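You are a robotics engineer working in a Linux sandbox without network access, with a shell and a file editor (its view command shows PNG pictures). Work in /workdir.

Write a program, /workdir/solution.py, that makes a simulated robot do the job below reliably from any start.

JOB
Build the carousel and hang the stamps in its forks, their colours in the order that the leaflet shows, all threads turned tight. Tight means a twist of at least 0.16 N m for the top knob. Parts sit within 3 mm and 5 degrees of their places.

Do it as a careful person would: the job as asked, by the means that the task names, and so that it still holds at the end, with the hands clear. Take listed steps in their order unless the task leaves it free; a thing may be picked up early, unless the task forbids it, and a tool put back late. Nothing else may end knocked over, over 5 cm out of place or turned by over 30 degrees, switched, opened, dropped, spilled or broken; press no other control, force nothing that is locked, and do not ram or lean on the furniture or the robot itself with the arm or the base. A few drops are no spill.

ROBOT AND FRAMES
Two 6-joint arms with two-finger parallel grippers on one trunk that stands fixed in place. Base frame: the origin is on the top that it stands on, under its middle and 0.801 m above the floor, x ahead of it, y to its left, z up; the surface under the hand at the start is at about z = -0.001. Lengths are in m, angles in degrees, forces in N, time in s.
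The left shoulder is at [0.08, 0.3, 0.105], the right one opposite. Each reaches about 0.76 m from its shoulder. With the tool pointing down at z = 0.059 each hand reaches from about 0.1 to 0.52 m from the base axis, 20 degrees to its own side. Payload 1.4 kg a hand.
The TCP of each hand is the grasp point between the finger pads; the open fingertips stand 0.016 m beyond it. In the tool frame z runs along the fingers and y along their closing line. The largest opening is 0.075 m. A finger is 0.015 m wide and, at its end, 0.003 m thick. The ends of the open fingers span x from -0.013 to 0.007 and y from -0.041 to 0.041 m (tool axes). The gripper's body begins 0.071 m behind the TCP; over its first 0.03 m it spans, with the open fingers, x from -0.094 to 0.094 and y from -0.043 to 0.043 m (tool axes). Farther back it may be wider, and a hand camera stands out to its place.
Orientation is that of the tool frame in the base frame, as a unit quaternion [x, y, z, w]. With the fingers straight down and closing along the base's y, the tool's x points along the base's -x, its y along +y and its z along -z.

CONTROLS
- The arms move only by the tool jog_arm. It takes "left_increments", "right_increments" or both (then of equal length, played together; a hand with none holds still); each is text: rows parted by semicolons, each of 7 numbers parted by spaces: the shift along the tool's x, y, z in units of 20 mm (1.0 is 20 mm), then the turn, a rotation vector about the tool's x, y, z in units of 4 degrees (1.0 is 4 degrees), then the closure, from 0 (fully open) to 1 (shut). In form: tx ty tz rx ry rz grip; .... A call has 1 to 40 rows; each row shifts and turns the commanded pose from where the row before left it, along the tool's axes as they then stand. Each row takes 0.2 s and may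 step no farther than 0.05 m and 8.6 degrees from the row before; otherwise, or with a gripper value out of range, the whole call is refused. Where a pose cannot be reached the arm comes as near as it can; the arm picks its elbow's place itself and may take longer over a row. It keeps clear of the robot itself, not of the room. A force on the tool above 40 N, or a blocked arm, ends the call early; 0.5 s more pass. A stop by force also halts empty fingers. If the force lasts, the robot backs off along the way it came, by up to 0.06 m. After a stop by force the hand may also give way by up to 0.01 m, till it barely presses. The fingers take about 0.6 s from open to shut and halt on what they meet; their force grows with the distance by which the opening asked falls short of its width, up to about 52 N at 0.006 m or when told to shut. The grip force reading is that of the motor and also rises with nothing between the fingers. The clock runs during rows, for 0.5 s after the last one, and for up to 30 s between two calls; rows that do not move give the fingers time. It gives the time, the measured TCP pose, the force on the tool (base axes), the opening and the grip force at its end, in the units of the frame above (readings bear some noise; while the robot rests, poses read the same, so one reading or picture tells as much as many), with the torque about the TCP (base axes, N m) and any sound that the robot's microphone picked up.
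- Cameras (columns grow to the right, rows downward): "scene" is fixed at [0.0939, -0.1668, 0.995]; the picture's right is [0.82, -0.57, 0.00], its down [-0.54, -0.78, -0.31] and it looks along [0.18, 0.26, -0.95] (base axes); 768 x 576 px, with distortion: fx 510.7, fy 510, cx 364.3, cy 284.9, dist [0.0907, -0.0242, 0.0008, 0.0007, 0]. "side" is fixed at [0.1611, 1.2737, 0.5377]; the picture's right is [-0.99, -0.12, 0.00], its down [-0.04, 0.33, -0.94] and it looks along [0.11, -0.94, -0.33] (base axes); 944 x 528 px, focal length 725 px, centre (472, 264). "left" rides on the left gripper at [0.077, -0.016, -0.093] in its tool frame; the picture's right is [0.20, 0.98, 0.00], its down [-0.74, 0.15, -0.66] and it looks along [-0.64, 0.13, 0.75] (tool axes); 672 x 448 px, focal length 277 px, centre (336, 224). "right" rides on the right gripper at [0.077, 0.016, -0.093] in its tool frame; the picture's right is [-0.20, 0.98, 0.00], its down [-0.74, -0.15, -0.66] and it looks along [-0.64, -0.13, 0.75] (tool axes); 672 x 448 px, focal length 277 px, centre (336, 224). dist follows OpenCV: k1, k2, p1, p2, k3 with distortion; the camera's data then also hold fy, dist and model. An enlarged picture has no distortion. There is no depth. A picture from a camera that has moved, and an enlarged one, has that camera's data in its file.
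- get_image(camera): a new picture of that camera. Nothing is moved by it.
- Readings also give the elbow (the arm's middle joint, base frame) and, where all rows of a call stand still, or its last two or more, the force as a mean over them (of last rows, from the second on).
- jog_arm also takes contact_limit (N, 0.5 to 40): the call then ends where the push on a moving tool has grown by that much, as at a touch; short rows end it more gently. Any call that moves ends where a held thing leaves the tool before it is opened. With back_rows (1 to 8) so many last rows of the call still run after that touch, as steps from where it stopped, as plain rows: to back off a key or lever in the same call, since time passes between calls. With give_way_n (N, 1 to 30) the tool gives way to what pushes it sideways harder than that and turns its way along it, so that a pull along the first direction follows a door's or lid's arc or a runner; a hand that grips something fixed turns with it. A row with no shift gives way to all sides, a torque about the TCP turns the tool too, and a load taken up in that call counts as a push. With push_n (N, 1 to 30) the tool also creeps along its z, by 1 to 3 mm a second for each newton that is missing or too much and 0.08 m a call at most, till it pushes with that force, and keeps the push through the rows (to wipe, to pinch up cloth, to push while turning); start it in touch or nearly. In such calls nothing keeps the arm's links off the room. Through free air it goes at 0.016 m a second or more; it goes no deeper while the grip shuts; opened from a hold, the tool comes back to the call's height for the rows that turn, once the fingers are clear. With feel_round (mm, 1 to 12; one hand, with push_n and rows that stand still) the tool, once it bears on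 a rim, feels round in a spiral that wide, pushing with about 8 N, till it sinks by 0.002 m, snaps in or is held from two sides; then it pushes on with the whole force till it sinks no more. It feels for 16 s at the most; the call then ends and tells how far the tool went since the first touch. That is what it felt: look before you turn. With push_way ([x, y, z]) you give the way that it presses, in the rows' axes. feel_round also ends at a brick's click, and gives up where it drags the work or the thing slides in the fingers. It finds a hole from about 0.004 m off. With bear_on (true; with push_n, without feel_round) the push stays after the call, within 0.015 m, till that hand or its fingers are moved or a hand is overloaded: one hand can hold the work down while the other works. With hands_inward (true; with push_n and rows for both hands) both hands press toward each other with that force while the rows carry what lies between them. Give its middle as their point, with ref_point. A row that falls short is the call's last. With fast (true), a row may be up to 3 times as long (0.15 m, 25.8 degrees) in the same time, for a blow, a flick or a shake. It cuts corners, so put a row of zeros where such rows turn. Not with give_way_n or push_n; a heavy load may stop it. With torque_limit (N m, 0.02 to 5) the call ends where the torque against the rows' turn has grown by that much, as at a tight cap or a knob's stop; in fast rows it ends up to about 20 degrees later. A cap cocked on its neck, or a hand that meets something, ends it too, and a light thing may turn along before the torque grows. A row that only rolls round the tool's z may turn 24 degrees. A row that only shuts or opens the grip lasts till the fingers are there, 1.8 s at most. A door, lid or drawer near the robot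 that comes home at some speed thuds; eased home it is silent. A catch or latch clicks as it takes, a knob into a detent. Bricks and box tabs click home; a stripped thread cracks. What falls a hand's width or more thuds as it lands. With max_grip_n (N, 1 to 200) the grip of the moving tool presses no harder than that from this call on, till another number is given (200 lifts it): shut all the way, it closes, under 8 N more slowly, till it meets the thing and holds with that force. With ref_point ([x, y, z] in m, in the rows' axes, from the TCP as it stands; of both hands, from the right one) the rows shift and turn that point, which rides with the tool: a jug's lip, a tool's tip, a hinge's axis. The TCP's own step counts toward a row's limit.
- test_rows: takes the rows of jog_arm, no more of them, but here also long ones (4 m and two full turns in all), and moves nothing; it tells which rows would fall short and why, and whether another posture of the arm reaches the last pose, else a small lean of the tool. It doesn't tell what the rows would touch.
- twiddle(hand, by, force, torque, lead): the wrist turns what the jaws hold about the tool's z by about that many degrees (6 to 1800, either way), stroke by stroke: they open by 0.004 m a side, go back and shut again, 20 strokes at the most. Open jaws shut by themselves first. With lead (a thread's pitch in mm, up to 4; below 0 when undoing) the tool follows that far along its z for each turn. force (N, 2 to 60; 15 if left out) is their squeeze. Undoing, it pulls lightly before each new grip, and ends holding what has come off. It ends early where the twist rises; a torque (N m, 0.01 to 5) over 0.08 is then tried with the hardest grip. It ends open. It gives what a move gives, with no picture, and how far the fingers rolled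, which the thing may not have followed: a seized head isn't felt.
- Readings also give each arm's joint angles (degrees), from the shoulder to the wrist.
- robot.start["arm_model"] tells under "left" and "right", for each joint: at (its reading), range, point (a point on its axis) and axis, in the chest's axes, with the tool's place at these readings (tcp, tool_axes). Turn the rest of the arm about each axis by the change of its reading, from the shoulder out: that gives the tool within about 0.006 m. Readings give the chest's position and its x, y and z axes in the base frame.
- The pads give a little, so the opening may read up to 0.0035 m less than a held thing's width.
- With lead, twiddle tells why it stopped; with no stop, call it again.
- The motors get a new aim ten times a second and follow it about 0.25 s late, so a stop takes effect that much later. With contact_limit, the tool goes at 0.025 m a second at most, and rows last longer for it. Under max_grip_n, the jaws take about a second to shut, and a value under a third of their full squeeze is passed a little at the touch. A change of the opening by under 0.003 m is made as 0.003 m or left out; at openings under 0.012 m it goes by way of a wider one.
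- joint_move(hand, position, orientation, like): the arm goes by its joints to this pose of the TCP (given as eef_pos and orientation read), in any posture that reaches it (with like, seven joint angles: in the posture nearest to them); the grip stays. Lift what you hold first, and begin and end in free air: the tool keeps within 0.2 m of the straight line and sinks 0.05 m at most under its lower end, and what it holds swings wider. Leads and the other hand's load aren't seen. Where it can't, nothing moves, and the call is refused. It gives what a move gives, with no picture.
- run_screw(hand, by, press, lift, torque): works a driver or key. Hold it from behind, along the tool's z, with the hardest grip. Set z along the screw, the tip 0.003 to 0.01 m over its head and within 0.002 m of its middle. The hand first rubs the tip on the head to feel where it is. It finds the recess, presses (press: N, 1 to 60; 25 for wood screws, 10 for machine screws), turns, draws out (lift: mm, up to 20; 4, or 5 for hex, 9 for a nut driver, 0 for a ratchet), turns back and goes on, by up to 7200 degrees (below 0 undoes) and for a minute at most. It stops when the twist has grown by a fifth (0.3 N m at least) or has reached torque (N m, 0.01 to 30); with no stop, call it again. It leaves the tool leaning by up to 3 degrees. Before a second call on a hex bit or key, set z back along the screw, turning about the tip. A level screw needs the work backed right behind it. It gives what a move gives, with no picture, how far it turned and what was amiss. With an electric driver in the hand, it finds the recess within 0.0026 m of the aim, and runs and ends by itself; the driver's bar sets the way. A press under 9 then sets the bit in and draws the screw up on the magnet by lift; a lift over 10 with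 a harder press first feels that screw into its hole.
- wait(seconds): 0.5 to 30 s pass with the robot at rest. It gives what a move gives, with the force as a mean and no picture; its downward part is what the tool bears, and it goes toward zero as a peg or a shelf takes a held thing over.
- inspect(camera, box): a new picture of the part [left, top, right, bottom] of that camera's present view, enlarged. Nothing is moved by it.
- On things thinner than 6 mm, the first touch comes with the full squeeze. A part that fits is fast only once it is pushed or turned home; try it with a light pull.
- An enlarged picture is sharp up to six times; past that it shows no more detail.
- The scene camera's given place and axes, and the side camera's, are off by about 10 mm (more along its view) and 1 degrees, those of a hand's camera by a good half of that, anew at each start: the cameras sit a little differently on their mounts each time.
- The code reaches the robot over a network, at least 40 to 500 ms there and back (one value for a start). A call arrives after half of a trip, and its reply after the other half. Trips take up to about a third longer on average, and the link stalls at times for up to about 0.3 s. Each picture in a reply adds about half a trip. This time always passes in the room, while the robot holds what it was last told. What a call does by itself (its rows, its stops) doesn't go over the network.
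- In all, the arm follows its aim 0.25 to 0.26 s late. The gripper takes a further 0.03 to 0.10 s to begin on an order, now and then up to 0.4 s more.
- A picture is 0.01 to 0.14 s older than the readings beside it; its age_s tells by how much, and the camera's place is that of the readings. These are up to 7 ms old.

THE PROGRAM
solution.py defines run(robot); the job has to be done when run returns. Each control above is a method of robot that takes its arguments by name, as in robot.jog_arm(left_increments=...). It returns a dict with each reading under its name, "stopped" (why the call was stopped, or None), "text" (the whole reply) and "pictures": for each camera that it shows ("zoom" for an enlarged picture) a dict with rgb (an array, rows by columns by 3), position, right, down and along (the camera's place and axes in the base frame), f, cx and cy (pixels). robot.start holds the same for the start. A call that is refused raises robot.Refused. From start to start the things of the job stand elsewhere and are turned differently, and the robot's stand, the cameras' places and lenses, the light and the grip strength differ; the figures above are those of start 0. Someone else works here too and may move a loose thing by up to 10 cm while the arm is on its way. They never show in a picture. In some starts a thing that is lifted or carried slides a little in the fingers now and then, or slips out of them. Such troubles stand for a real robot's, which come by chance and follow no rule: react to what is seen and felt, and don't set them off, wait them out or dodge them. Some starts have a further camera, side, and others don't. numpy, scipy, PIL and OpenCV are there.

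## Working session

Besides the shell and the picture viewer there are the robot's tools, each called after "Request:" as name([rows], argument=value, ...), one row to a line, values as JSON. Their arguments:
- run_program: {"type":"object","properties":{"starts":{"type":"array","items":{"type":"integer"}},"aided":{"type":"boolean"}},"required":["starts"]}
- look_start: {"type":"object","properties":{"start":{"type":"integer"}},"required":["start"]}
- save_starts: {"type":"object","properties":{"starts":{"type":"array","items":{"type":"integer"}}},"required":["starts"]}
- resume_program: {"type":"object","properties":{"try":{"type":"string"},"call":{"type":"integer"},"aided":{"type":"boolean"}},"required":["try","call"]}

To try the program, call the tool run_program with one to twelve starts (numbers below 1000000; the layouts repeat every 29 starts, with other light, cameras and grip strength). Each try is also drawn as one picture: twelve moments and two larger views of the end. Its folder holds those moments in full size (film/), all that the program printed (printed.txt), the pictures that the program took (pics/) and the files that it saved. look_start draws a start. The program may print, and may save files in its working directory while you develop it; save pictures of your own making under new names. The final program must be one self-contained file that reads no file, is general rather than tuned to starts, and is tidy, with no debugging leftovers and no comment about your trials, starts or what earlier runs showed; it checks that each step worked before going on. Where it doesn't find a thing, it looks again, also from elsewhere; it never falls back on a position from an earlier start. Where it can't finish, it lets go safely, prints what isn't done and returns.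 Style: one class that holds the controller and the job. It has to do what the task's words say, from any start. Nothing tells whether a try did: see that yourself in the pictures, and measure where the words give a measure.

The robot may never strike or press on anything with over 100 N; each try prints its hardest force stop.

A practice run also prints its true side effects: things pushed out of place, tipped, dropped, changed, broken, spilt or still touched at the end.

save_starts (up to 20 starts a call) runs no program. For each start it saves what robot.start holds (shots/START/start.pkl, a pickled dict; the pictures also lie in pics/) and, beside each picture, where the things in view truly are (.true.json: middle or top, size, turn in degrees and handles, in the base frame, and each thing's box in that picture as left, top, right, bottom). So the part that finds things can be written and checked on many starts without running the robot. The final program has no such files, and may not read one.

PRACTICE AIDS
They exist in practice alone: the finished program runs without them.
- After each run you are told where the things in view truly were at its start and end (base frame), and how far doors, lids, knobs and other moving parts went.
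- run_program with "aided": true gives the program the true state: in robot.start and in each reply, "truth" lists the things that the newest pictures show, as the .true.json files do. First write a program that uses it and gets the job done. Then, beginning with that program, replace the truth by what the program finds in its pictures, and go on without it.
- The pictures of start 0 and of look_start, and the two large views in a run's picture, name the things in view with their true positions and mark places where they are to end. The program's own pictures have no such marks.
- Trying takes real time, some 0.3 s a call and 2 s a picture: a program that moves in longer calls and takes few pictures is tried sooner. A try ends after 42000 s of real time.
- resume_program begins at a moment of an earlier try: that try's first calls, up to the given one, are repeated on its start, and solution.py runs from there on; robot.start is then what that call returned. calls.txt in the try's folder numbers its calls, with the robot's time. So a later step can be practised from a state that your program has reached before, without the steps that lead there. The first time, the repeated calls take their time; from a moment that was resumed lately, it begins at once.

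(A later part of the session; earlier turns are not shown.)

```bash
cd /workdir && cat src/40_sense.py src/60_job.py
```

```text
    # -------------------------------------------------------------------- looking

    def camera_pose(self, camera, told=None):
        """Where a camera truly is, now or when it is told to be at a pose."""
        if camera not in SIDE:
            return self.scene_error @ picture_pose(self.robot.start["pictures"][camera])
        arm = self.arms[camera]
        joints = self.joints(camera) if told is None else arm_joints(camera, told @ inv(arm.told_mount))
        return self.frames(camera, joints)[-1] @ arm.mount

    def snap(self, camera, point, radius):
        """A new picture, enlarged to show a ball of that radius round the point."""
        whole = view_of(self.robot.start["pictures"][camera], self.camera_pose(camera))
        distance = max((point - whole.eye) @ whole.pose[:3, 2], 0.05)
        share = whole.f * radius * norm(point - whole.eye) / distance ** 2 / whole.size[1]
        half = whole.size * np.clip(share, 1 / 12, 1 / 2)
        middle = np.clip(project(whole, point), half, whole.size - half)
        box = [round(edge) for edge in np.r_[middle - half, middle + half]]
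        picture = self.robot.inspect(camera=camera, box=box)["pictures"]["zoom"]
        view = view_of(picture, self.camera_pose(camera, picture_pose(picture)))
        view.camera, view.told = camera, picture_pose(picture)
        view.aim, view.radius, view.distance = point, radius, distance
        return view

    def look(self, camera, point, radius):
        return studied(self.snap(camera, point, radius))

    def tiles(self):
        """The scene camera's views of the whole work top."""
        whole = view_of(self.robot.start["pictures"]["scene"], self.camera_pose("scene"))
        points = np.array(list(product((0.11, 0.38), np.linspace(-0.46, 0.58, 5), [0.03])))
        return [self.look("scene", point, 0.22) for point in points
                if in_frame(whole, project(whole, point), -60)]

    def allows(self, thing, place):
        """Whether a loose thing can be at a place, going by what else is known to be there."""
        taken = [(apply(other.pose, KINDS[other.kind].spot * UP), 0.017) for other in self.known()
                 if other is not thing and other.holder is None]
        if thing.holder and not thing.doubtful:
            taken.append((self.foot.pose[:3, 3], 0.14))
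        return (distance_to(self.fixtures, place) > 0
                and sum(norm((place - miss)[:2]) < 0.012 for miss in thing.misses) < 2
                and all(norm((place - spot)[:2]) > room for spot, room in taken))

    def find(self, thing, views):
        """Look for a loose thing in the views, and confirm the best leads in closer ones."""
        allowed, best = partial(self.allows, thing), None
        for fallen in (False, True):
            checked = []
            for lead in sorted(search(views, thing, fallen, allowed), key=lambda match: -match.score):
                shape = shape_of(thing.kind)
                place = apply(lead.pose, shape.middle)
                if lead.score < 0.35 or len(checked) == 3:
                    break
                if any(norm(place - other) < 0.02 for other in checked):
                    continue
                checked.append(place)
                close = [self.look(lead.view.camera, place, shape.size + 0.045)]
                matches = search(close, thing, False, allowed)
                for match in matches:
                    match.score += 0.05
                matches += search(close, thing, True, allowed)
                best = max(matches + [best] * bool(best), key=lambda match: match.score, default=None)
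                if best and best.score > KINDS[thing.kind].sure:
                    thing.holder, thing.pose, thing.doubtful = None, best.pose, False
                    return True
        return False

    # ------------------------------------------------------------------ measuring

    def screens(self, view, thing):
        """The bodies that may hide a part of a thing in a view."""
        def cone(kind, pose):
            way = apply(pose, shape_of(kind).middle) - view.eye
            return unit(way), np.arcsin(min(shape_of(kind).size / norm(way), 1))

        bodies = [(other.kind, self.pose_of(other)) for other in self.known() if other is not thing]
        for hand in SIDE:
            bodies += gripper_bodies(self.tool(hand), self.width(hand))
        axis, spread = cone(thing.kind, self.pose_of(thing))
        return [body for body in bodies
                if cone(*body)[0] @ axis > np.cos(cone(*body)[1] + spread)]

    def match(self, view, thing):
        """The best match of a thing in a view, near where it is believed to be."""
        def best_of(spins, swings, depths):
            poses = [shift(depth * unit(centre - view.eye)) @ turn(hinge, swing, centre)
                     @ turn(UP, spin, centre) @ pose for spin, swing, depth in product(spins, swings, depths)]
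            return best_match(view, thing.kind, poses, screens, doubt, pivot)

        pose, screens, held = self.pose_of(thing), self.screens(view, thing), isinstance(thing.holder, str)
        pivot = UP * np.clip(apply(inv(pose), view.aim)[2], 0, 2 * shape_of(thing.kind).middle[2])
        centre, hinge = apply(pose, pivot), self.frame_of(thing.holder)[:3, 1]
        doubt = [0.004] * 3 + ([4, 4, 5] if held or is_lying(pose) or thing.doubtful else [1, 1, 5])
        period = min(KINDS[thing.kind].period or 96 * is_lying(pose), 96)
        spins = sorted(range(-period // 2, period // 2 + 1, 3 if thing.kind in FORKS else 8), key=abs)
        if held:
            best = best_of([0], (0, -6, 6, -13, 13), DEPTHS)
            if best.score < 0.58:
                best = max(best, best_of(spins, range(-40, 41, 8), [0]), key=lambda one: one.score)
        else:
            best = best_of(spins if thing.kind in FORKS else spins[:3], [0], DEPTHS)
        best.thing, best.centre = thing, centre
        best.step = offset(pose @ shift(pivot), best.pose @ shift(pivot))
        return best

    def measure(self, cameras, thing, parts, point, radius):
        """Set a thing's pose and the carousel's right by new pictures. Return what was seen.

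        The first camera counts as true, the others only for how the things lie to each other.
        The carousel is judged by the given parts; it moves as one, but for the turn of its wheels.
        """
        views = [self.look(camera, point, radius) for camera in cameras]
        matches = [(k, self.match(view, one)) for k, view in enumerate(views)
                   for one in filter(None, [thing] + parts)]
        matches = [(k, match) for k, match in matches if match.score > SEEN]
        doubt = np.r_[[0.004, 0.004, 0.002, 0.3, 0.3, 0.001], [0.004] * 3 + [5] * 3,
                      [1e-6] * 3 + [1e-4] * 3, ([0.003] * 3 + [0.4] * 3) * (len(views) - 1)]
        weight = np.diag(doubt ** -2.0)
        wish = -weight[2] * self.foot.pose[2, 3] / 2
        for k, match in matches:
            chosen = np.zeros(len(doubt) // 6)
            chosen[[int(match.thing is thing), 2 + k]] = 1
            slopes = np.kron(chosen, leverage(match.centre - point))
            trust = blurred(match.weight, MATCH_DOUBT if match.thing in (thing, self.foot) else PLAY_ON_ROD)
            weight, wish = weight + slopes.T @ trust @ slopes, wish + slopes.T @ trust @ match.step
        steps, seen = np.linalg.solve(weight, wish).reshape(-1, 6), []
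        pose = thing and nudge(shift(point), steps[1]) @ shift(-point) @ self.pose_of(thing)
        self.foot.pose = shift(steps[0, :3]) @ self.foot.pose
        for _, match in matches:
            if match.thing not in seen:
                seen.append(match.thing)
                if match.thing in parts and match.thing.kind in FORKS:
                    match.thing.pose = nudge(match.thing.pose, np.r_[0, 0, 0, match.step[3:]])
        if thing:
            self.put(thing, thing.holder, pose)
        return seen

    # ---------------------------------------------------------------- calibration

    def see_fingertips(self, hand):
        """Where the hand's camera has the point between the open fingertips, and how surely."""
        tool = self.tool(hand)
        view = self.look(hand, apply(tool, FINGERTIPS), 0.042)
        guesses = [rough_match(view, "open jaws", shift(depth * view.pose[:3, 2]) @ tool, (), 0.018,
                               -0.014)[1] for depth in np.linspace(-0.015, 0.015, 7)]
        match = max((fine_match(view, "open jaws", guess, (), [0.005] * 3 + [0.5] * 3, FINGERTIPS, -0.014)
                     for guess in guesses), key=lambda match: match.score)
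        return match.score, apply(inv(view.pose) @ match.pose, FINGERTIPS)

    def viewpoints(self, hand, count):
        """Postures, as unlike each other as can be, from which a hand's camera sees the work."""
        rng, obstacles, choices = np.random.default_rng(0), self.obstacles(hand), []
        for _ in range(900):
            way, reach, height, tilt, roll, aside = rng.uniform((-75, 0.17, 0.14, -5, -55, -0.25),
                                                                (65, 0.45, 0.3, 55, 55, 0.25))
            place = arm_base(hand) * (1, 1, 0) + reach * heading(way * SIDE[hand]) + height * UP
            facing = bearing(self.foot.pose[:3, 3] + (0.15, aside, 0) - place)
            joints = self.joints_for(hand, tool_pose(place, facing, tilt, roll))
            if (place[0] < self.foot.pose[0, 3] + 0.01 and joint_margin(joints) > 6
                    and self.frames(hand, joints)[:, 2, 3].max() < 0.48
                    and self.clearance(hand, joints, obstacles) > MARGIN):
                choices.append(joints)
        chosen = choices[:1]
        while len(chosen) < min(count, len(choices)):
            chosen.append(choices[cdist(choices, chosen).min(1).argmax()])
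        tour = [self.joints(hand)]
        while chosen:
            tour.append(chosen.pop(np.argmin([travel(tour[-1], joints) for joints in chosen])))
        return tour[1:]

    def calibrate(self):
        """Find the errors of the arms and cameras, and make the work top the level z = 0."""
        self.scene_error = np.eye(4)
        for outward in PARKING:
            self.park(outward)
            views = self.tiles()
            if self.find(self.foot, views):
                break
        else:
            raise RuntimeError("the foot is nowhere to be seen")
        views += [self.snap("scene", self.foot.pose[:3, 3] + (0.2, aside, 0.24), 0.14)
                  for aside in (-0.12, 0.1)]
        tips = {}
        for hand, arm in self.arms.items():
            seen, arm.opening = [], FULL_OPENING
            for number, joints in enumerate(self.viewpoints(hand, 14)):
                postures = self.route(hand, joints)
                if postures and self.play(hand, postures):
                    view = self.snap(hand, apply(self.camera_pose(hand), 0.3 * UP), 1)
                    view.mount = arm.told_mount
                    view.joints = arm_joints(hand, view.told @ inv(view.mount))
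                    views.append(view)
                if number % 3 == 0:
                    seen.append(self.see_fingertips(hand))
            clearest = sorted(seen, key=lambda pair: -pair[0])[:3]
            tips[hand] = arm.told_mount, np.median([point for _, point in clearest], 0)
            self.park()
        errors, points = adjust(views, tips)
        self.scene_error = views[0].pose @ inv(views[0].told)
        foot = self.scene_error @ self.foot.pose
        level = levelling(foot, [view for view in views if in_frame(view, project(view, foot[:3, 3]))])
        self.scene_error = level @ self.scene_error
        for hand, arm in self.arms.items():
            mount, arm.offsets, base = errors[hand].reshape(3, 6)
            arm.mount, arm.stand = nudge(arm.told_mount, mount), level @ stand_of(hand, base)
        self.foot.pose = shift((level @ foot)[:3, 3])
        return apply(level, points)

    def read_leaflet(self, points):
        """The colours for each wheel, from the leaflet's view from above."""
        sheet = sheet_frame(points)
        if sheet is None:
            raise RuntimeError("the leaflet is nowhere to be seen")
        for camera in ("scene", "right", "left"):
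            if camera in SIDE:
                outward = SIDE[camera] * bearing(sheet[:3, 3] - arm_base(camera))
                self.go(camera, posture(camera, outward, 0.2, 0.3, 65), FULL_OPENING)
            for drawing in dark_drawings(self.snap(camera, sheet[:3, 3], 0.22), sheet):
                plan = read_plan(self.snap(camera, drawing[:3, 3], 0.075), drawing)
                if plan:
                    self.fixtures += desk_fixtures(drawing)
                    return plan
        raise RuntimeError("the leaflet cannot be read")

    # --------------------------------------------------------------------- the job

    def prepare(self):
        """Calibrate, read the leaflet and find the kit."""
        self.order = self.read_leaflet(self.calibrate())
        for wheel, colours in self.order.items():
            for colour in colours:
                self.new_thing(wheel.replace("wheel", "stamp"), colour)
        for kind, paint in PARTS:
            self.new_thing(kind, paint)
        self.take_stock()
        self.floor, self.caution = PEGS, 0

    def shows(self, view, thing):
        """Whether a view shows a thing where it is believed to be; None if that place is hidden."""
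        match = self.match(view, thing)
        painted = has_its_paint(view, thing, match.pose, self.screens(view, thing))
        return painted and bool(match.score > SEEN)

    def find_turn(self, view, wheel):
        """Turn the belief about a wheel till it, with its stamps, agrees best with a view."""
        def merit(angle):
            with self.supposing(wheel, self.foot, self.pose_of(wheel) @ turn(UP, angle)):
                guesses = [(thing, *rough_match(view, thing.kind, self.pose_of(thing), (), 0.004))
                           for thing in [wheel] + self.held_by(wheel)]
            return sum(score * (1 + bool(has_its_paint(view, thing, pose))) for thing, score, pose in guesses) \
                + 0.1 * (abs(angle) < 20)

        wheel.pose = upright(wheel.pose) @ turn(UP, max(range(-180, 180, 3), key=merit))

    def review_carousel(self):
        """Find the carousel and the turn of its wheels anew. Return what seems gone from it."""
        wheels = [thing for thing in self.fitted() if thing.kind in FORKS]
        for _ in range(2):
            middle = apply(self.foot.pose, 0.1 * UP)
            view = self.look("scene", middle, 0.125)
            for wheel in wheels:
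                self.find_turn(view, wheel)
            if self.measure(["scene"], None, [self.foot] + wheels, middle, 0.125) or not self.find(self.foot, self.tiles()):
                break
            self.foot.pose = shift(self.foot.pose[:3, 3] * (1, 1, 0))
        return [thing for thing in self.fitted() if (thing.doubtful and not self.shows(view, thing))
                or ("stamp" in thing.kind and self.shows(view, thing) is False)]

    def outlooks(self):
        """Sets of views of the work top: the scene camera's, then those of the hands' cameras."""
        for outward in PARKING:
            self.park(outward)
            yield self.tiles()
        for hand, outward in product(SIDE, (60, 20, -20, -60)):
            self.rest(OTHER[hand])
            joints = posture(hand, outward, 0.22, 0.3, 20)
            if not self.load(hand) and self.route(hand, joints):
                self.go(hand, joints, FULL_OPENING)
                ahead = heading(outward * SIDE[hand])
                yield [self.look(hand, arm_base(hand) * (1, 1, 0) + reach * ahead, 0.15)
                       for reach in (0.16, 0.32, 0.48)]

    def take_stock(self):
        """Find the carousel and all loose things anew."""
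        self.park()
        sought = self.loose() + self.review_carousel()
        for thing in self.loose():
            thing.pose = None
        for views in self.outlooks():
            sought = [thing for thing in sought if not self.find(thing, views)]
            if all(thing.holder and not thing.doubtful for thing in sought):
                break
        self.unseen, self.unchecked = sought, sorted(self.loose(), key=lambda thing: thing.pose is None or not is_lying(thing.pose))

    def steps_left(self):
        steps = list(STEPS)
        for thing in self.fitted():
            steps.remove(thing.kind)
        return steps

    def fit_one(self, kind):
        """Take the next action that brings a thing of a kind nearer to its place."""
        things = [thing for thing in self.known() if thing.kind == kind and thing not in self.fitted()]
        loads = list(filter(None, map(self.load, SIDE)))
        if not things:
            raise RuntimeError(f"a {kind} is nowhere to be seen")
        plans = [self.plan(thing, self.goals(thing)) for thing in loads or things if thing in things]
        plan = min(filter(None, plans), key=lambda plan: plan.cost, default=None)
        if plan is None:
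            if not any(self.set_aside(thing, thing in things) for thing in loads or things):
                raise RuntimeError(f"the {things[0].name} cannot be brought to its place")
        elif plan.goal.spin:
            spins = [int(np.clip(plan.goal.spin, -most, most)) for most in (90, 60, 30)]
            if not any(self.lead_round(self.held_by(plan.goal.wheel), spin) for spin in spins):
                raise RuntimeError(f"the {plan.goal.wheel.name} cannot be turned")
        elif not loads:
            self.pick(plan)
        elif kind in STACK:
            self.slide_on(plan.thing, plan.goal)
        else:
            self.hang(plan.thing, plan.goal)

    def settle_doubt(self, thing):
        """Look again at a part on the rod, or set a hanging stamp straight."""
        if thing.kind in STACK:
            for hand in SIDE:
                self.watch(hand, apply(self.foot.pose, ROD_TOP * UP))
            self.confirm_on_rod(list(SIDE), thing)
        elif not self.lead_round([thing], 0):
            thing.doubtful = False

    def tidy_up(self):
        """Set aside a thing that lies or would get out of reach. Tell whether there was one."""
        while self.unchecked and not any(map(self.load, SIDE)):
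            thing = self.unchecked.pop(0)
            if thing.holder or thing.pose is None or thing.kind in FORKS or thing.moves > 3:
                continue
            if is_lying(thing.pose) or not self.stays_in_reach(thing):
                thing.moves += 1
                if self.set_aside(thing):
                    self.unchecked.insert(0, thing)
                    return True
        return False

    def act(self):
        """Take the next action. Tell whether there was anything left to do."""
        doubtful = [thing for thing in self.fitted() if thing.doubtful]
        if not self.order:
            self.prepare()
        elif doubtful:
            self.settle_doubt(doubtful[0])
        elif self.part("knob") in self.fitted() and not self.tight:
            self.screw_down()
        elif not self.steps_left():
            return False
        elif not self.tidy_up():
            self.fit_one(self.steps_left()[0])
        return True

    def build(self):
        """Work through the leaflet's steps. Take stock after anything that goes wrong, and at the end."""
        actions, unsure = Counter(), False
        while max(actions.values(), default=0) < PATIENCE:
            actions[len(self.steps_left())] += 1
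            try:
                if unsure and self.order:
                    self.take_stock()
                busy = self.act()
                if unsure and not busy:
                    return
                unsure = not busy
            except (RuntimeError, self.robot.Refused) as trouble:
                print(f"Looking again: {trouble}.")
                unsure = True
                for arm in self.arms.values():
                    arm.setbacks.append(arm.errand)

    def finish(self):
        """Put down what is still held, move the hands clear and tell what is not done."""
        for hand in SIDE:
            with suppress(RuntimeError, self.robot.Refused):
                if self.load(hand):
                    self.set_aside(self.load(hand))
            with suppress(RuntimeError, self.robot.Refused):
                self.rest(hand)
        undone = [f"a {kind} is not fitted" for kind in self.steps_left()]
        undone += [f"the {thing.name} is not surely in its place" for thing in self.fitted()
                   if thing.doubtful or thing in self.unseen]
        undone += ["the knob is not tight"] * (not self.tight)
        print("Not done: " + "; ".join(undone) + "." if undone else "The carousel is built and filled.")


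def run(robot):
    builder = CarouselBuilder(robot)
    builder.build()
    builder.finish()
```

```bash
cd /workdir && cat src/50_handle.py
```

```text
    # ------------------------------------------------------------------- planning

    def grasps(self, thing):
        """The ways to hold a thing: cost, opening, the tool's pose and the thing's pose in the tool."""
        grip, pose, ways = GRIPS[thing.kind], self.pose_of(thing), []
        if isinstance(thing.holder, str):
            return [(0, 0, self.tool(thing.holder), thing.pose)]
        for pose in [pose] + [pose @ turn(X, 180, TUBE / 2 * UP)] * (thing.kind == "tube"):
            facings, tilts, point = [(0, facing) for facing in range(0, 360, 10)], grip.tilts, grip.point
            if is_lying(pose):
                facings = [(abs(angle) / 5, bearing(pose[:3, 2]) + end + angle)
                           for end in (0, 180) for angle in LYING_TURNS]
                tilts, point = LYING_TILTS, 0.008 * UP
            elif thing.kind in FORKS:
                spoke, period = bearing(-pose[:3, 0]), KINDS[thing.kind].period
                facings = [(max(24 - abs(wrap(facing - spoke, period)), 0) / 5, facing) for _, facing in facings]
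            elif lean(pose) > 90 and thing.kind == "tube":
                continue
            for (cost, facing), (rank, tilt) in product(facings, enumerate(tilts)):
                tool = tool_pose(apply(pose, grip.height * UP), facing, tilt) @ inv(shift(point))
                excess = max(span(thing.kind, inv(tool) @ pose) - grip.width, 0) * is_lying(pose)
                if excess < 0.025:
                    ways.append((cost + 0.7 * rank + excess / 0.003, grip.width + SPREAD + 0.8 * excess,
                                 tool, inv(tool) @ pose))
        return ways

    def stack_height(self):
        return BOSS + sum(STACK[thing.kind] for thing in self.held_by(self.foot))

    def rod_goals(self, thing):
        """Where a part may be let go on the rod: as low as the gripper's body allows."""
        height, period = self.stack_height(), KINDS[thing.kind].period or 10
        falls = [ROD_TOP - 0.004 - height] if thing.kind == "knob" else np.arange(0.001, 0.056, 0.006)
        first = bearing(self.foot.pose[:3, 3] - arm_base("left")) + period / 2
        return [Record(pose=shift(self.foot.pose[:3, 3] + (height + fall) * UP) @ turn(UP, first + yaw),
                       cost=fall / 0.01 + abs(wrap(yaw, period)) / 10, spin=0,
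                       entry=(ROD_TOP + 0.018 - height - fall) * UP, exit=(0.06, 0.005))
                for yaw in range(0, 360, 10) for fall in falls if height + fall < ROD_TOP - 0.003]

    def fork_goals(self, stamp):
        """Where a stamp may be hung, each with the spin that its wheel needs beforehand."""
        wheel = self.part(stamp.kind.replace("stamp", "wheel"))
        colours, period = self.order[wheel.kind], KINDS[wheel.kind].period
        forks, spins, goals = range(0, 360, period), [0], []
        for other in self.held_by(wheel):
            steps = colours.index(stamp.paint) - colours.index(other.paint)
            forks, spins = [other.fork + steps * period], range(-150, 181, 30)
        bother = 30 if isinstance(stamp.holder, str) else 4
        for fork, spin, side in product(forks, spins, (90, -90)):
            seat = shift(FORK_RADIUS[wheel.kind] * heading(fork) + (PLATE - UNDER_HEAD) * UP)
            seat = seat @ turn(UP, fork + side)
            frame = upright(self.pose_of(wheel)) @ turn(UP, spin)
            goals.append(Record(pose=frame @ seat, cost=bother * bool(spin) + abs(spin) / 50, spin=spin,
                                entry=0.034 * frame[:3, :3] @ heading(fork) + RAISED * UP,
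                                exit=(0.025, 0.03), wheel=wheel, fork=fork, seat=seat))
        return goals

    def goals(self, thing):
        return self.rod_goals(thing) if thing.kind in STACK else self.fork_goals(thing)

    def plan(self, thing, goals):
        """The best hand, grasp and goal for bringing a thing to one of the goals, or None."""
        @lru_cache(maxsize=None)
        def obstacles(hand, spin):
            body = goals[0].wheel if spin else self.foot
            with self.supposing(body, body.holder, self.pose_of(body) @ turn(UP, spin)):
                return self.obstacles(hand, [thing], True)

        @lru_cache(maxsize=None)
        def crowding(hand, joints, opening, spin, grasp):
            load = grasp is not None and Record(kind=thing.kind, pose=grasps[grasp])
            gap = self.clearance(hand, np.array(joints), obstacles(hand, spin), opening, load)
            return (max(0.018 - gap, 0) / 0.007) ** 2 if gap > 0.0055 else np.inf

        held, best = isinstance(thing.holder, str), Record(cost=np.inf)
        reaches, released = lru_cache(maxsize=None)(self.reaches), GRIPS[thing.kind].width + RELEASE
        grasp_costs, openings, tools, grasps = map(np.array, zip(*self.grasps(thing)))
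        taking = np.array([picking_path(tool) for tool in tools])
        seats = np.array([goal.pose for goal in goals]) @ inv(grasps)[:, None]
        entries = np.array([shift(goal.entry) for goal in goals])
        placing = np.stack([seats, entries @ seats, withdrawn(seats, *goals[0].exit)], 2)
        goal_costs = obliqueness(seats, entries[:, :3, 3]) + [goal.cost for goal in goals]
        for hand in [thing.holder] if held else [hand for hand in SIDE if not self.load(hand)]:
            take, place = self.joints_for(hand, taking), self.joints_for(hand, placing)
            costs = (strain(place, 4 * held) + self.dislike(hand, place)).max(-1) + goal_costs
            if not held:
                costs += (grasp_costs + (strain(take) + self.dislike(hand, take)).max(-1))[:, None]
            for i, j in zip(*np.unravel_index(np.argsort(costs, axis=None), costs.shape)):
                cost = costs[i, j]
                if cost >= best.cost:
                    break
                checks = [(joints, openings[i], 0, None) for joints in take[i] if not held]
                checks += [(joints, released, goals[j].spin, grasp)
                           for joints, grasp in zip(place[i, j], (None, i, None))]
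                for joints, *state in checks:
                    if cost < best.cost:
                        cost += crowding(hand, tuple(joints.round(1)), *state)
                if cost < best.cost and (held or all(reaches(hand, tuple(joints)) for joints in take[i, ::-1])):
                    best = Record(cost=cost, hand=hand, thing=thing, tool=tools[i], grasp=grasps[i],
                                  opening=openings[i], goal=goals[j])
        return best if best.cost < np.inf else None

    # -------------------------------------------------------------------- picking

    def see(self, hand, thing):
        """Measure a thing with a hand's camera. Tell whether it was there."""
        shape = shape_of(thing.kind)
        point = apply(self.pose_of(thing), shape.middle)
        return bool(self.measure([hand], thing, [], point, min(shape.size + 0.018, 0.075)))

    def pick(self, plan, lift=0.04):
        """Take a thing as planned and lift it."""
        hand, thing, arm, grip = plan.hand, plan.thing, self.arms[plan.hand], GRIPS[plan.thing.kind]
        self.rest(OTHER[hand])
        self.go(hand, self.joints_for(hand, picking_path(plan.tool)[0]), plan.opening)
        self.put(thing, thing.holder, plan.tool @ plan.grasp)
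        spot = apply(self.pose_of(thing), grip.height * UP)
        for stage in (1, 2):
            if not self.see(hand, thing):
                thing.misses.append(apply(self.pose_of(thing), KINDS[thing.kind].spot * UP))
                raise RuntimeError(f"the {thing.name} is not where it was")
            path = picking_path(shift(apply(self.pose_of(thing), grip.height * UP) - spot) @ plan.tool)
            arm.way_out = path[stage - 1::-1]
            if not self.steer(hand, path[stage], slack=3 - stage):
                raise RuntimeError(f"the hand met something on its way to the {thing.name}")
        self.set_opening(hand, 0)
        if not self.holds(hand, thing):
            self.set_opening(hand, plan.opening)
            raise RuntimeError(f"the fingers missed the {thing.name}")
        self.put(thing, hand, self.pose_of(thing))
        thing.misses, arm.way_out = [], [shift(lift * UP) @ path[2]]
        self.back_out(hand)
        if not self.see(hand, thing):
            raise RuntimeError(f"the {thing.name} lies askew in the fingers")

    def let_go(self, hand, goal):
        self.release(hand)
        self.arms[hand].way_out = [withdrawn(self.tool(hand), *goal.exit)]
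        self.back_out(hand)

    @contextmanager
    def placing(self, thing, goal):
        """Carry a thing to a goal's entry, and let go at the end, also where it slipped in by itself."""
        hand = thing.holder
        self.rest(OTHER[hand])
        self.go(hand, self.joints_for(hand, shift(goal.entry) @ goal.pose @ inv(thing.pose)))
        try:
            yield hand
        except RuntimeError:
            if self.load(hand):
                raise
        self.let_go(hand, goal)

    # ------------------------------------------------------------ parts on the rod

    def watch(self, hand, point):
        """Bring a free hand's camera to where it sees a point from nearby."""
        outward = SIDE[hand] * bearing(point - arm_base(hand))
        obstacles, distance, choices = self.obstacles(hand), norm((point - arm_base(hand))[:2]), []
        for gap, aside, tilt in product((0.15, 0.19, 0.23, 0.11), (0, 15, -15, 30, -30, 42), (48, 40, 56)):
            joints = posture(hand, outward + aside, max(distance - gap, 0.15), point[2] + 0.035, tilt)
            room = self.clearance(hand, joints, obstacles, FULL_OPENING)
            if joint_margin(joints) > 4 and room > 0.02:
                cost = abs(gap - 0.16) / 0.03 + abs(aside) / 20 + abs(tilt - 47) / 20 + max(0.04 - room, 0) / 0.004
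                choices.append((cost + self.dislike(hand, joints), tuple(joints)))
        for _, joints in sorted(choices)[:6]:
            with suppress(RuntimeError):
                return self.go(hand, np.array(joints), FULL_OPENING)

    def on_axis(self, thing, height):
        """The tool's pose that holds its load on the rod's axis at a height."""
        on_foot = upright(inv(self.foot.pose) @ self.pose_of(thing))
        on_foot[:3, 3] = height * UP
        return self.foot.pose @ on_foot @ inv(thing.pose)

    def sight_rod(self, hand, thing):
        """Measure a held part against the rod's top, and return its pose in the foot's frame."""
        below = self.held_by(self.foot) if thing.kind == "knob" else []
        parts = [self.foot] + [other for other in below if other.kind == "small wheel"]
        seen = self.measure([hand, OTHER[hand]], thing, parts, apply(self.foot.pose, ROD_TOP * UP), 0.055)
        if thing not in seen or len(seen) < 2:
            raise RuntimeError(f"the {thing.name} is not seen at the rod")
        return inv(self.foot.pose) @ self.pose_of(thing)

    def centre_over_rod(self, hand, thing):
        """Bring a held part's bore right over the rod's top."""
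        for number in range(8):
            seen = self.sight_rod(hand, thing)
            if number and norm(seen[:2, 3]) < (0.7 + 0.1 * number) * MM and lean(seen) < 1.2:
                return
            self.steer(hand, self.on_axis(thing, ROD_TOP + 0.005), 0.003)
        raise RuntimeError(f"the {thing.name} does not come to rest over the rod")

    def let_down(self, hand, thing, low, stride):
        """Lower a part along the rod, and wiggle it free where it catches. Tell whether it went."""
        for ahead, aside in WIGGLES:
            left = self.tool(hand)[:3, 1]
            wiggle = shift((aside * left + ahead * np.cross(left, UP)) * MM)
            high = (self.pose_of(thing) - self.foot.pose)[2, 3]
            for height in np.linspace(high, low, int(abs(high - low) / stride) + 2)[1:]:
                goal = wiggle @ self.on_axis(thing, height)
                if not self.glide(hand, goal, stride / 2) or (self.tool(hand) - goal)[2, 3] > 0.0025 + stride / 6:
                    self.glide(hand, self.on_axis(thing, (self.pose_of(thing) - self.foot.pose)[2, 3] + 0.002))
                    break
            else:
                return True
        return False

    def slide_on(self, thing, goal):
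        """Put a held part over the rod and let it down to its place."""
        low = (goal.pose - self.foot.pose)[2, 3]
        with self.placing(thing, goal) as hand:
            self.watch(OTHER[hand], apply(self.foot.pose, ROD_TOP * UP))
            self.centre_over_rod(hand, thing)
            self.arms[hand].way_out = [shift(0.012 * UP) @ self.tool(hand)]
            self.let_down(hand, thing, max(low, ROD_TOP - 0.008), 0.0035)
            seen = self.sight_rod(hand, thing)
            if seen[2, 3] > max(low, ROD_TOP - 0.006) + 0.003 or norm(seen[:2, 3]) > 0.0025:
                raise RuntimeError(f"the {thing.name} did not go over the rod")
            for height, stride in ((SHOULDER - 0.006, 0.0035), (low, 0.015)):
                if low < ROD_TOP - 0.008 and not self.let_down(hand, thing, max(low, height), stride):
                    if (self.pose_of(thing) - self.foot.pose)[2, 3] > min(low + 0.02, SHOULDER - 0.004):
                        raise RuntimeError(f"the {thing.name} sticks on the rod")
        self.put_on_rod(thing, ROD_TOP - 0.005 if thing.kind == "knob" else self.stack_height())
        self.confirm_on_rod([hand, OTHER[hand]], thing)

    def put_on_rod(self, thing, height):
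        self.put(thing, self.foot, upright(self.pose_of(thing)))
        thing.pose[:3, 3] = height * UP

    def confirm_on_rod(self, cameras, thing):
        """Check that one of the cameras sees a part on the rod where it is believed to sit."""
        height, thing.doubtful = thing.pose[2, 3], True
        for camera in cameras:
            view = self.look(camera, apply(self.pose_of(thing), STACK[thing.kind] * UP), 0.055)
            match = self.match(view, thing)
            if match.score > 0.52 and norm(match.step[:3]) < 0.009 and lean(match.pose) < 6:
                self.put(thing, self.foot, match.pose)
                self.put_on_rod(thing, height)
                thing.doubtful = False
                return
        raise RuntimeError(f"the {thing.name} is not in its place")

    # ------------------------------------------------------------------- the knob

    def at_knob(self, facing, tilt, up=0):
        point = apply(self.pose_of(self.part("knob")), (GRIPS["knob"].height + up) * UP)
        return tool_pose(point, facing, tilt) @ inv(shift(GRIPS["knob"].point))

    def best_stroke(self):
        """The hand, the tilt and the clockwise facings of the longest stroke on the knob."""
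        strokes = []
        for hand, tilt in product(SIDE, (28, 34, 40, 46)):
            obstacles = self.obstacles(hand, [self.part("knob")], True)
            middle, facings = bearing(self.foot.pose[:3, 3] - arm_base(hand)), set()
            for way in (1, -1):
                for facing in middle + way * np.arange(0, 61, 7.5):
                    joints, above = (self.joints_for(hand, self.at_knob(facing, tilt, up)) for up in (0, 0.03))
                    if (min(joint_margin(joints), joint_margin(above) + 5) < 8
                            or self.clearance(hand, joints, obstacles, 0.04) < 0.012):
                        break
                    facings.add(facing)
            reach = norm(self.foot.pose[:3, 3] - arm_base(hand))
            strokes.append((len(facings) - tilt / 20 - 5 * reach, hand, tilt, sorted(facings)[::-1]))
        _, hand, tilt, facings = max(strokes)
        if len(facings) < 5:
            raise RuntimeError("the knob cannot be reached for turning")
        return hand, tilt, facings

    def thread_left(self, hand):
        """Measure the carousel's place, and how high the knob still stands over the small wheel."""
        knob, wheel = self.part("knob"), self.part("small wheel")
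        seen = self.measure([hand], knob, [wheel], apply(self.foot.pose, 0.195 * UP), 0.055)
        self.put_on_rod(knob, knob.pose[2, 3])
        if len(seen) < 2:
            raise RuntimeError("the knob is not seen on the rod")
        return knob.pose[2, 3] - self.stack_height()

    def stroke(self, hand, tilt, facings, push, rows):
        """Grip the knob and turn it, pressing down so that the foot stays put.

        Return the twists that were read, one for every so many rows.
        """
        knob, twists = self.part("knob"), []
        self.steer(hand, self.at_knob(facings[0], tilt), slack=1.4)
        self.set_opening(hand, 0)
        gripped = self.holds(hand, knob)
        postures = [self.joints_for(hand, self.at_knob(facing, tilt)) for facing in facings]
        if gripped:
            self.play(hand, [pressing(hand, postures[0], push)], 0.005)
            for first in range(1, len(postures), rows):
                self.play(hand, [pressing(hand, joints, push) for joints in postures[first:first + rows]], 0.06)
                twists.append(self.reply[hand + "_torque"][2])
            self.play(hand, postures[-1:], 0.005)
        self.set_opening(hand, IDLE_OPENING)
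        if not gripped:
            raise RuntimeError("the fingers missed the knob")
        return twists

    def screw_down(self):
        """Turn the knob home, stroke by stroke, till it takes well over the twist asked for."""
        hand, tilt, facings = self.best_stroke()
        arm, running = self.arms[hand], []
        self.rest(OTHER[hand])
        self.go(hand, self.joints_for(hand, self.at_knob(facings[0], tilt, 0.03)))
        arm.way_out = [self.tool(hand)]
        for number in range(70):
            left = self.thread_left(hand)
            if len(running) > 3 and running[-1] > np.percentile(running, 40) + 0.75 * TIGHT:
                slowly = np.linspace(facings[0], facings[0] - 18, 7)
                twist = np.median(self.stroke(hand, tilt, slowly, 11, 1)[2:]) - np.percentile(running, 40)
                self.glide(hand, self.at_knob(facings[0], tilt))
                if twist > 1.6 * TIGHT:
                    self.tight = min(left, self.thread_left(hand)) < 0.002
                    break
            running += self.stroke(hand, tilt, facings, 6, len(facings) if left > 0.0015 else 4)
            self.play(hand, [self.joints_for(hand, self.at_knob(facing, tilt)) for facing in facings[::-1]], 0.06)
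        self.back_out(hand)
        if not self.tight:
            raise RuntimeError("the knob does not go tight")

    # ------------------------------------------------------------------ the stamps

    def at_fork(self, stamp, goal, out, up):
        """The tool's pose that holds a stamp so far outside and above its seat."""
        wheel = self.pose_of(goal.wheel)
        head = upright(wheel @ goal.seat @ shift(UNDER_HEAD * UP))
        away = out * unit(wheel[:3, :3] @ heading(goal.fork) * (1, 1, 0)) + up * UP
        return shift(away) @ head @ shift(-UNDER_HEAD * UP) @ inv(stamp.pose)

    def sight_fork(self, hand, stamp, goal):
        """Measure a stamp against its wheel, and return the step from its seat to where it is."""
        seat = goal.seat @ shift(UNDER_HEAD * UP)
        point = (apply(self.pose_of(stamp), 0.036 * UP) * 2 + self.pose_of(goal.wheel)[:3, 3]) / 3
        if len(self.measure([hand], stamp, [goal.wheel], point, 0.07)) < 2:
            raise RuntimeError(f"the {stamp.name} is not seen at the {goal.wheel.name}")
        return offset(seat, inv(self.pose_of(goal.wheel)) @ self.pose_of(stamp) @ shift(UNDER_HEAD * UP))

    def lower_into_fork(self, hand, stamp, goal):
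        self.arms[hand].way_out = [self.at_fork(stamp, goal, out, RAISED) for out in (0, 0.034)]
        self.sight_fork(hand, stamp, goal)
        self.steer(hand, self.at_fork(stamp, goal, SEATED, 0.003), 0.003)
        self.glide(hand, self.at_fork(stamp, goal, SEATED, 0.0005), 0.002)

    def put_in_fork(self, stamp, goal):
        self.put(stamp, goal.wheel, self.pose_of(stamp))
        stamp.fork, stamp.doubtful = goal.fork, True

    def confirm_hung(self, hand, stamp, goal):
        """Check that a stamp hangs in its fork. It stays doubtful if it needs setting straight."""
        miss = self.sight_fork(hand, stamp, goal)
        if norm(miss[:3]) > 0.016:
            raise RuntimeError(f"the {stamp.name} is not in its fork")
        sight = apply(stamp.pose, UNDER_HEAD * UP) - (inv(self.pose_of(goal.wheel)) @ self.camera_pose(hand))[:3, 3]
        outward = (miss[:3] - sight * miss[2] / min(sight[2], -0.03)) @ heading(goal.fork)
        errors = np.r_[outward / 0.0025, norm(miss[:3]) / 0.006, norm(miss[3:5]) / 4, abs(miss[5]) / 3.3]
        stamp.doubtful = errors.max() > 1 + 0.15 * stamp.rounds
        stamp.rounds += stamp.doubtful

    def hang(self, stamp, goal):
        """Slide a held stamp's neck into its fork from outside, and let its head down on it."""
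        with self.placing(stamp, goal) as hand:
            for _ in range(2):
                if abs(self.sight_fork(hand, stamp, goal)[:3] @ heading(goal.fork + 90)) > 0.016:
                    raise RuntimeError(f"the {goal.wheel.name} has turned")
                self.steer(hand, self.at_fork(stamp, goal, 0.025, RAISED), 0.004)
            self.arms[hand].way_out = [self.tool(hand)]
            self.glide(hand, self.at_fork(stamp, goal, 0.0015, RAISED), 0.003)
            self.lower_into_fork(hand, stamp, goal)
        self.put_in_fork(stamp, goal)
        self.confirm_hung(hand, stamp, goal)

    def lead_round(self, stamps, spin):
        """Take one of the hanging stamps, spin its wheel by it and set it straight in its fork."""
        plans = [self.plan(stamp, [goal for goal in self.fork_goals(stamp)
                                   if goal.spin == spin and goal.seat[:3, 0] @ stamp.pose[:3, 0] > 0])
                 for stamp in stamps]
        plan = min(filter(None, plans), key=lambda plan: plan.cost, default=None)
        if plan is None:
            return False
        hand, stamp, goal = plan.hand, plan.thing, plan.goal
        try:
            self.pick(plan, 0.005)
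            self.sight_fork(hand, stamp, goal)
            start, axis = self.at_fork(stamp, goal, 0.0025, 0.005), self.foot.pose[:3, 3]
            self.play(hand, [self.joints_for(hand, turn(UP, angle, axis) @ start)
                             for angle in np.linspace(0, spin, abs(spin) // 3 + 1)])
            place = (inv(self.pose_of(goal.wheel)) @ self.pose_of(stamp))[:3, 3]
            goal.wheel.pose = goal.wheel.pose @ turn(UP, bearing(place) - goal.fork)
            self.lower_into_fork(hand, stamp, goal)
        finally:
            self.let_go(hand, goal)
            self.put_in_fork(stamp, goal)
        self.confirm_hung(hand, stamp, goal)
        return True

    # ------------------------------------------------------------- setting aside

    def free_places(self, thing):
        """Places on the work top that look flat and have room, the best first."""
        size = shape_of(thing.kind).size
        grid = np.array(list(product(np.arange(0.14, 0.42, 0.02), np.arange(-0.42, 0.5, 0.02), [0.0])))
        tree = cKDTree(np.vstack([apply(self.pose_of(other), shape_of(other.kind).cloud)[:, :2]
                                  for other in self.known() if other is not thing]))
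        room = np.minimum(tree.query(grid[:, :2])[0], distance_to(self.fixtures, grid)) - size
        costs = np.maximum(0.1 - room, 0) / 0.03 + norm(grid - (0.27, 0, 0), axis=1) / 0.15
        self.park()
        view = self.look("scene", np.array([0.28, 0.04, 0]), 0.5)
        reach = 2 * int((size + 0.012) * view.f / view.distance) + 1
        contrast = cv2.dilate(np.sqrt(view.tensor[..., 2]), cv2.getStructuringElement(cv2.MORPH_ELLIPSE, (reach, reach)))
        costs += np.minimum(sample(contrast, project(view, grid)[None])[0], 0.12) / 0.02
        places = []
        for place in grid[room > 0.025][np.argsort(costs[room > 0.025])]:
            if all(norm(place - other) > 0.1 for other in places):
                places.append(place)
        return places[:5]

    def set_aside(self, thing, to_be_fitted=False):
        """Stand a thing at a free place, if asked at one from which it can be fitted.

        What lies and cannot be stood up at once is laid there. Tell whether it could be done.
        """
        def fits_from(place):
            with self.supposing(thing, None, shift(place)):
                return self.plan(thing, self.goals(thing)) if to_be_fitted else self.stays_in_reach(thing)

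        def first_plan():
            rests = [np.eye(4), nearest_rest(thing.kind, self.pose_of(thing)), set_down(thing.kind, self.pose_of(thing))]
            plans = (self.plan(thing, [table_goal(shift(place + BOARD * UP) @ turn(UP, yaw) @ rest)
                                       for yaw in range(0, 360, 10)]) for rest, place in product(rests, places))
            return next(filter(None, plans), None)

        if not thing.holder and not self.can_lift(thing):
            return False
        places = self.free_places(thing)
        places = list(filter(fits_from, places)) or places * bool(thing.holder)
        plan = first_plan()
        if plan and not thing.holder:
            self.pick(plan)
            plan = first_plan() or plan
        if plan:
            self.put_down(thing, plan.goal)
        return bool(plan)

    def can_lift(self, thing):
        return bool(self.plan(thing, [table_goal(self.pose_of(thing), (0, 0.04))]))

    def stays_in_reach(self, thing):
        """Whether a loose thing can still be lifted when the carousel has grown to its full size."""
        sweep = self.new_thing("sweep", None)
        sweep.pose = self.foot.pose
        try:
            return self.can_lift(thing)
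        finally:
            self.things.remove(sweep)

    def put_down(self, thing, goal):
        """Lower a held thing till the work top bears it, and let go."""
        with self.placing(thing, goal) as hand:
            self.see(hand, thing)
            for height in np.arange(0.005, -0.015, -0.002):
                tool = shift(height * UP) @ goal.pose @ inv(thing.pose)
                self.glide(hand, tool, 0.005)
                if height < 0 and self.tool(hand)[2, 3] > tool[2, 3] + 0.0025:
                    break
        if not self.see(hand, thing):
            raise RuntimeError(f"the {thing.name} did not stay where it was put")
```

```bash
cd /workdir && cat dev/e9.py dev/harness.py dev/build.sh dev/S dev/R dev/L dev/F; df -h /workdir | tail -1; du -sh runs
```

```text
import resource
RESUME = None
PATIENCE = 9
def run(robot):
    b = begin(robot, RESUME)
    try:
        b.build(); b.finish()
    except Exception: traceback.print_exc(file=sys.stdout)
    log('END', resource.getrusage(resource.RUSAGE_SELF).ru_maxrss // 1024, 'MB')


# ===================================================================== dev harness
import os, sys, time, pickle, traceback
np.set_printoptions(suppress=True, precision=2, linewidth=200)
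U6 = np.array([1000, 1000, 1000, 1, 1, 1])
class Tap:
    def __init__(s, robot):
        s.r = robot; s.start = robot.start; s.Refused = robot.Refused; s.n = 0; s.np = 0; s.truth = robot.start.get('truth'); s.t = 0
        s.f = open('replies.txt', 'w', buffering=1)
    def __getattr__(s, name):
        def call(**k):
            r = getattr(s.r, name)(**k); s.n += 1
            if r.get('truth'): s.truth = r['truth']
            if name in ('inspect', 'get_image'): s.np += 1
            elif name == 'test_rows': print(s.n, name, r['text'], file=s.f)
            else:
                s.t = r.get('time_s', s.t)
                print(s.n, name, {a: (b.count(';') + 1 if 'incr' in a else b) for a, b in k.items()}, r['text'].replace('\n', ' | '), file=s.f)
                if 'out of reach' in r['text']: log('STOPPED short', r['text'].split('as the arm can')[1].split('\n')[0][:110])
                if r.get('stopped'): log('STOPPED', r['stopped'][:110])
                for key in r:
                    if 'sound' in key or 'heard' in key: log('SOUND', key, r[key])
            return r
        return call
TAP = None; MARKS = True; STOP = None
def log(*a): print('[%d t%.0f c%.0f]' % (TAP.n, TAP.t, time.process_time()), *a)
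def overlay(view, items, name):
    im = (255 * (view.rgb[..., ::-1] / 255.) ** 0.75).astype('u1').copy()
    for (kind, pose, screens), col in zip(items, [(255, 0, 255), (0, 255, 0), (255, 255, 0)] * 9):
        for u in outline(view, kind, pose, screens, 260)[1]: cv2.circle(im, tuple(int(x) for x in np.round((u - 0.5) * 16)), 13, col, -1, cv2.LINE_AA, 4)
    os.makedirs('ov', exist_ok=True)
    cv2.imwrite('ov/%04d_%s_%s.jpg' % (getattr(view, 'n', TAP.n), view.camera, name.replace(' ', '_')), im[::-1, ::-1] if view.camera in SIDE else im)
class Dev(CarouselBuilder):
    def snap(s, *a):
        v = super().snap(*a); v.n = TAP.n
        os.makedirs('views', exist_ok=True)
        pickle.dump({**vars(v), 'rgb': cv2.imencode('.jpg', v.rgb, [1, 96])[1]}, open('views/%04d.pkl' % v.n, 'wb'))
        return v
    def play(s, hand, postures, *a, **k):
        before = s.arms[hand].aim.copy(); ok = super().play(hand, postures, *a, **k)
        print(TAP.n, SIDE[hand], int(ok), *np.round(np.r_[s.arms[hand].aim, s.joints(hand), postures[-1], postures[-2] if len(postures) > 1 else before], 3), file=open('joints.txt', 'a'))
        return ok
    def find(s, thing, views):
        ok = super().find(thing, views)
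        log('find', thing.name, ok, ok and (apply(thing.pose, shape_of(thing.kind).middle) * 1000, round(lean(thing.pose))))
        return ok
    def match(s, view, thing):
        m = super().match(view, thing); s.shown.setdefault(view.n, (view, []))[1].append((thing.kind, m.pose, s.screens(view, thing)))
        print(TAP.n, view.camera, thing.name, '%.2f' % m.score, (m.step * U6).round(1), file=open('match.txt', 'a')); s.sc.append(round(float(m.score), 2)); return m
    def shows(s, view, thing):
        s.shown = {}; s.sc = []; r = super().shows(view, thing); log(' shows', thing.name, r, s.sc); s.shown = {}; return r
    def measure(s, cameras, thing, *a, **k):
        s.shown = {}; s.sc = []; r = super().measure(cameras, thing, *a, **k)
        for view, items in s.shown.values(): overlay(view, items, thing.name if thing else 'carousel')
        s.shown = {}; return r
    def sight_rod(s, *a):
        try: r = super().sight_rod(*a)
        except RuntimeError: log(' rod unseen', s.sc); raise
        log(' rod', (r[:3, 3] * 1000).round(1), 'lean %.1f' % lean(r), s.sc); return r
    def confirm_on_rod(s, *a):
        s.shown = {}; s.sc = []
        try: super().confirm_on_rod(*a)
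        finally:
            for view, items in s.shown.values(): overlay(view, items, a[1].name)
            log(' onrod', s.sc); s.shown = {}
    def let_down(s, hand, thing, low, stride):
        s.lags = []; r = super().let_down(hand, thing, low, stride); log(' down', round(low * 1000), r, s.lags); return r
    def glide(s, hand, goal, *a):
        r = super().glide(hand, goal, *a); vars(s).setdefault('lags', []).append(round(float((s.tool(hand) - goal)[2, 3]) * 1000, 1)); return r
    def find_turn(s, view, wheel):
        a = bearing(wheel.pose[:3, 0]); super().find_turn(view, wheel); log(' turn', wheel.name, round(wrap(bearing(wheel.pose[:3, 0]) - a)))
    def sight_fork(s, hand, stamp, goal):
        try: r = super().sight_fork(hand, stamp, goal)
        except RuntimeError: log(' fork unseen', s.sc); raise
        R = turn(UP, -goal.fork)[:3, :3]; log(' fork', (R @ r[:3] * 1000).round(1), (R @ r[3:]).round(1), s.sc); return r
    def thread_left(s, hand):
        a = s.foot.pose[:3, 3].copy(); r = super().thread_left(hand); s.tl = ('left %.1f' % (r * 1000), s.sc, ((s.foot.pose[:3, 3] - a) * 1000).round(1)); return r
    def stroke(s, hand, tilt, facings, *a):
        r = super().stroke(hand, tilt, facings, *a); log(' stroke', hand, tilt, round(facings[0] - facings[-1]), r, *s.tl); return r
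    def act(s):
        if MARKS and s.order: s.mark('%04d' % (TAP.n + 1))
        if STOP and STOP(s): return False
        return super().act()
    def steer(s, hand, goal, *a, **k):
        n = TAP.n; r = super().steer(hand, goal, *a, **k); print(TAP.n, 'steer', TAP.n - n, (offset(s.tool(hand), goal) * U6).round(1), file=open('match.txt', 'a')); return r
    def see(s, hand, thing):
        a = s.pose_of(thing) @ shift(shape_of(thing.kind).middle); r = super().see(hand, thing); log(' see', thing.name, s.sc, (offset(a, s.pose_of(thing) @ shift(shape_of(thing.kind).middle)) * U6).round(1)); return r
    def pick(s, p, *a):
        a_, b = p.tool, p.goal.pose @ inv(p.grasp)
        log('PICK', p.thing.name, p.hand, 'cost %.1f' % p.cost, 'pick %.0f/%.0f place %.0f/%.0f' % (wrap(bearing(a_[:3, 1]) - 90), 180 - lean(a_), wrap(bearing(b[:3, 1]) - 90), 180 - lean(b)), (p.tool[:3, 3] * 1000).round(), (p.goal.pose[:3, 3] * 1000).round(), p.goal.spin)
        return super().pick(p, *a)
    def put_down(s, thing, goal):
        log('PUT DOWN', thing.name, (goal.pose[:3, 3] * 1000).round(), round(lean(goal.pose))); return super().put_down(thing, goal)
    def mark(s, name):
        s.reply = s.robot.wait(seconds=0.5); print(TAP.n, name, file=open('marks.txt', 'a'))
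        pickle.dump(({k: v for k, v in vars(s).items() if k != 'robot'}, s.robot.start, TAP.n), open('mark_%s.pkl' % name, 'wb'))
def begin(robot, resume=None):
    global TAP
    sys.stdout = open('log.txt', 'w', buffering=1); cv2.setNumThreads(1)
    TAP = Tap(robot)
    if resume:
        state, TAP.start, TAP.n = pickle.load(open('/workdir/runs/' + resume, 'rb'))
    b = Dev(TAP)
    b.shown = {}
    if resume:
        if 'plan' in state: state['order'] = state.pop('plan')
        vars(b).update(state); vars(b).setdefault('unseen', [])
        for a in b.arms.values(): a.aim = a.aim - vars(a).pop('lag', 0)
        if not hasattr(b.foot, 'holder'):
            for t in b.things: t.holder = None
            b.floor, b.caution = PEGS, 0; b.foot.pose = shift(apply(b.foot.pose, 0.05 * UP) - 0.05 * UP)
        for t in b.things:
            for k, v in dict(fork=None, doubtful=False, rounds=0, moves=0, misses=[]).items(): vars(t).setdefault(k, v)
        for h, a in b.arms.items(): vars(a).setdefault('way_out', []); vars(a).setdefault('setbacks', []); vars(a).setdefault('errand', parked(h))
        if 'unchecked' not in state: b.unchecked = b.loose()
    return b
#!/bin/bash
# usage: build.sh [experiment.py]
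cd /workdir
if [ -z "$1" ]; then cat src/*.py > solution.py; else cat src/*.py dev/harness.py "$@" > solution.py; fi
python3 -m py_compile solution.py && wc -l solution.py
#!/bin/bash
# short summary of runs with a prefix
cd /workdir; for d in $(ls -d runs/$1*); do echo "== $d"; python3 - $d <<'PY'
import sys,re
out=[];n=0
for l in open(sys.argv[1]+'/log.txt'):
    l=l.strip(); m=re.match(r'\[(\d+) t(\d+) c(\d+)\] *(.*)',l)
    if not m: out.append(f'\n  <{n}> '+l[:150]+'\n  '); continue
    n=m[1];s=m[4]
    if s.startswith('PICK'):
        w=s.split(); h='l' if ' left ' in s else 'r'; c=re.search(r'cost (\S+)',s)[1]
        out.append(('~'+w[-1] if w[-1]!='0' else '')+f'{w[1][:3]}:{h}{float(c):.0f}')
    elif s.startswith('PUT'): out.append(f'PUT@{n}')
    elif s.startswith('SOUND'): out.append(f'{s[12:50]}@{n}')
    elif s.startswith('STOPPED'): out.append(f'stop@{n}'+('' if 'as much as was asked' in s else '('+s[8:90]+')'))
    elif s.startswith('find') and 'False' in s: out.append(f'unfound({s[5:-12]})')
    elif s.startswith('shows') and 'True' not in s: out.append(f'({s})')
    elif s.startswith('END'): out.append(f'END n{n} t{m[2]} c{m[3]} {s[4:]}')
print('  '+re.sub(r'\n\s+\n','\n',' '.join(out))[:int(2600)])
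PY
done
#!/bin/bash
# usage: R runprefix from to [grep -v pattern]
/workdir/dev/L $1 | grep -v "find .* True\|shows${4:+\\|$4}" | awk -F'[][ ]' -v a=$2 -v b=$3 '{n=$2+0; if(n>0) l=n} l>=a && l<=b' | cut -c1-150
#!/bin/bash
cd /workdir; d=$(ls -d runs/* | tail -1); [ -n "$1" ] && d=$(ls -d runs/$1* | tail -1); echo $d; cut -c1-220 $d/log.txt | sed 's/  */ /g; s/\[ /[/g; s/ \]/]/g'
#!/bin/bash
cd /workdir; (python3 dev/fake.py 0 1 3 4 5 6 7 > /tmp/a.txt 2>&1 & python3 dev/fake.py 8 9 10 11 12 13 14 > /tmp/b.txt 2>&1; wait); cat /tmp/a.txt /tmp/b.txt
/dev/vda        252G  7.8G   74G  10% /
6.3G	runs
```

```bash
cd /workdir && dev/build.sh dev/e9.py
```

```text
2283 solution.py
```

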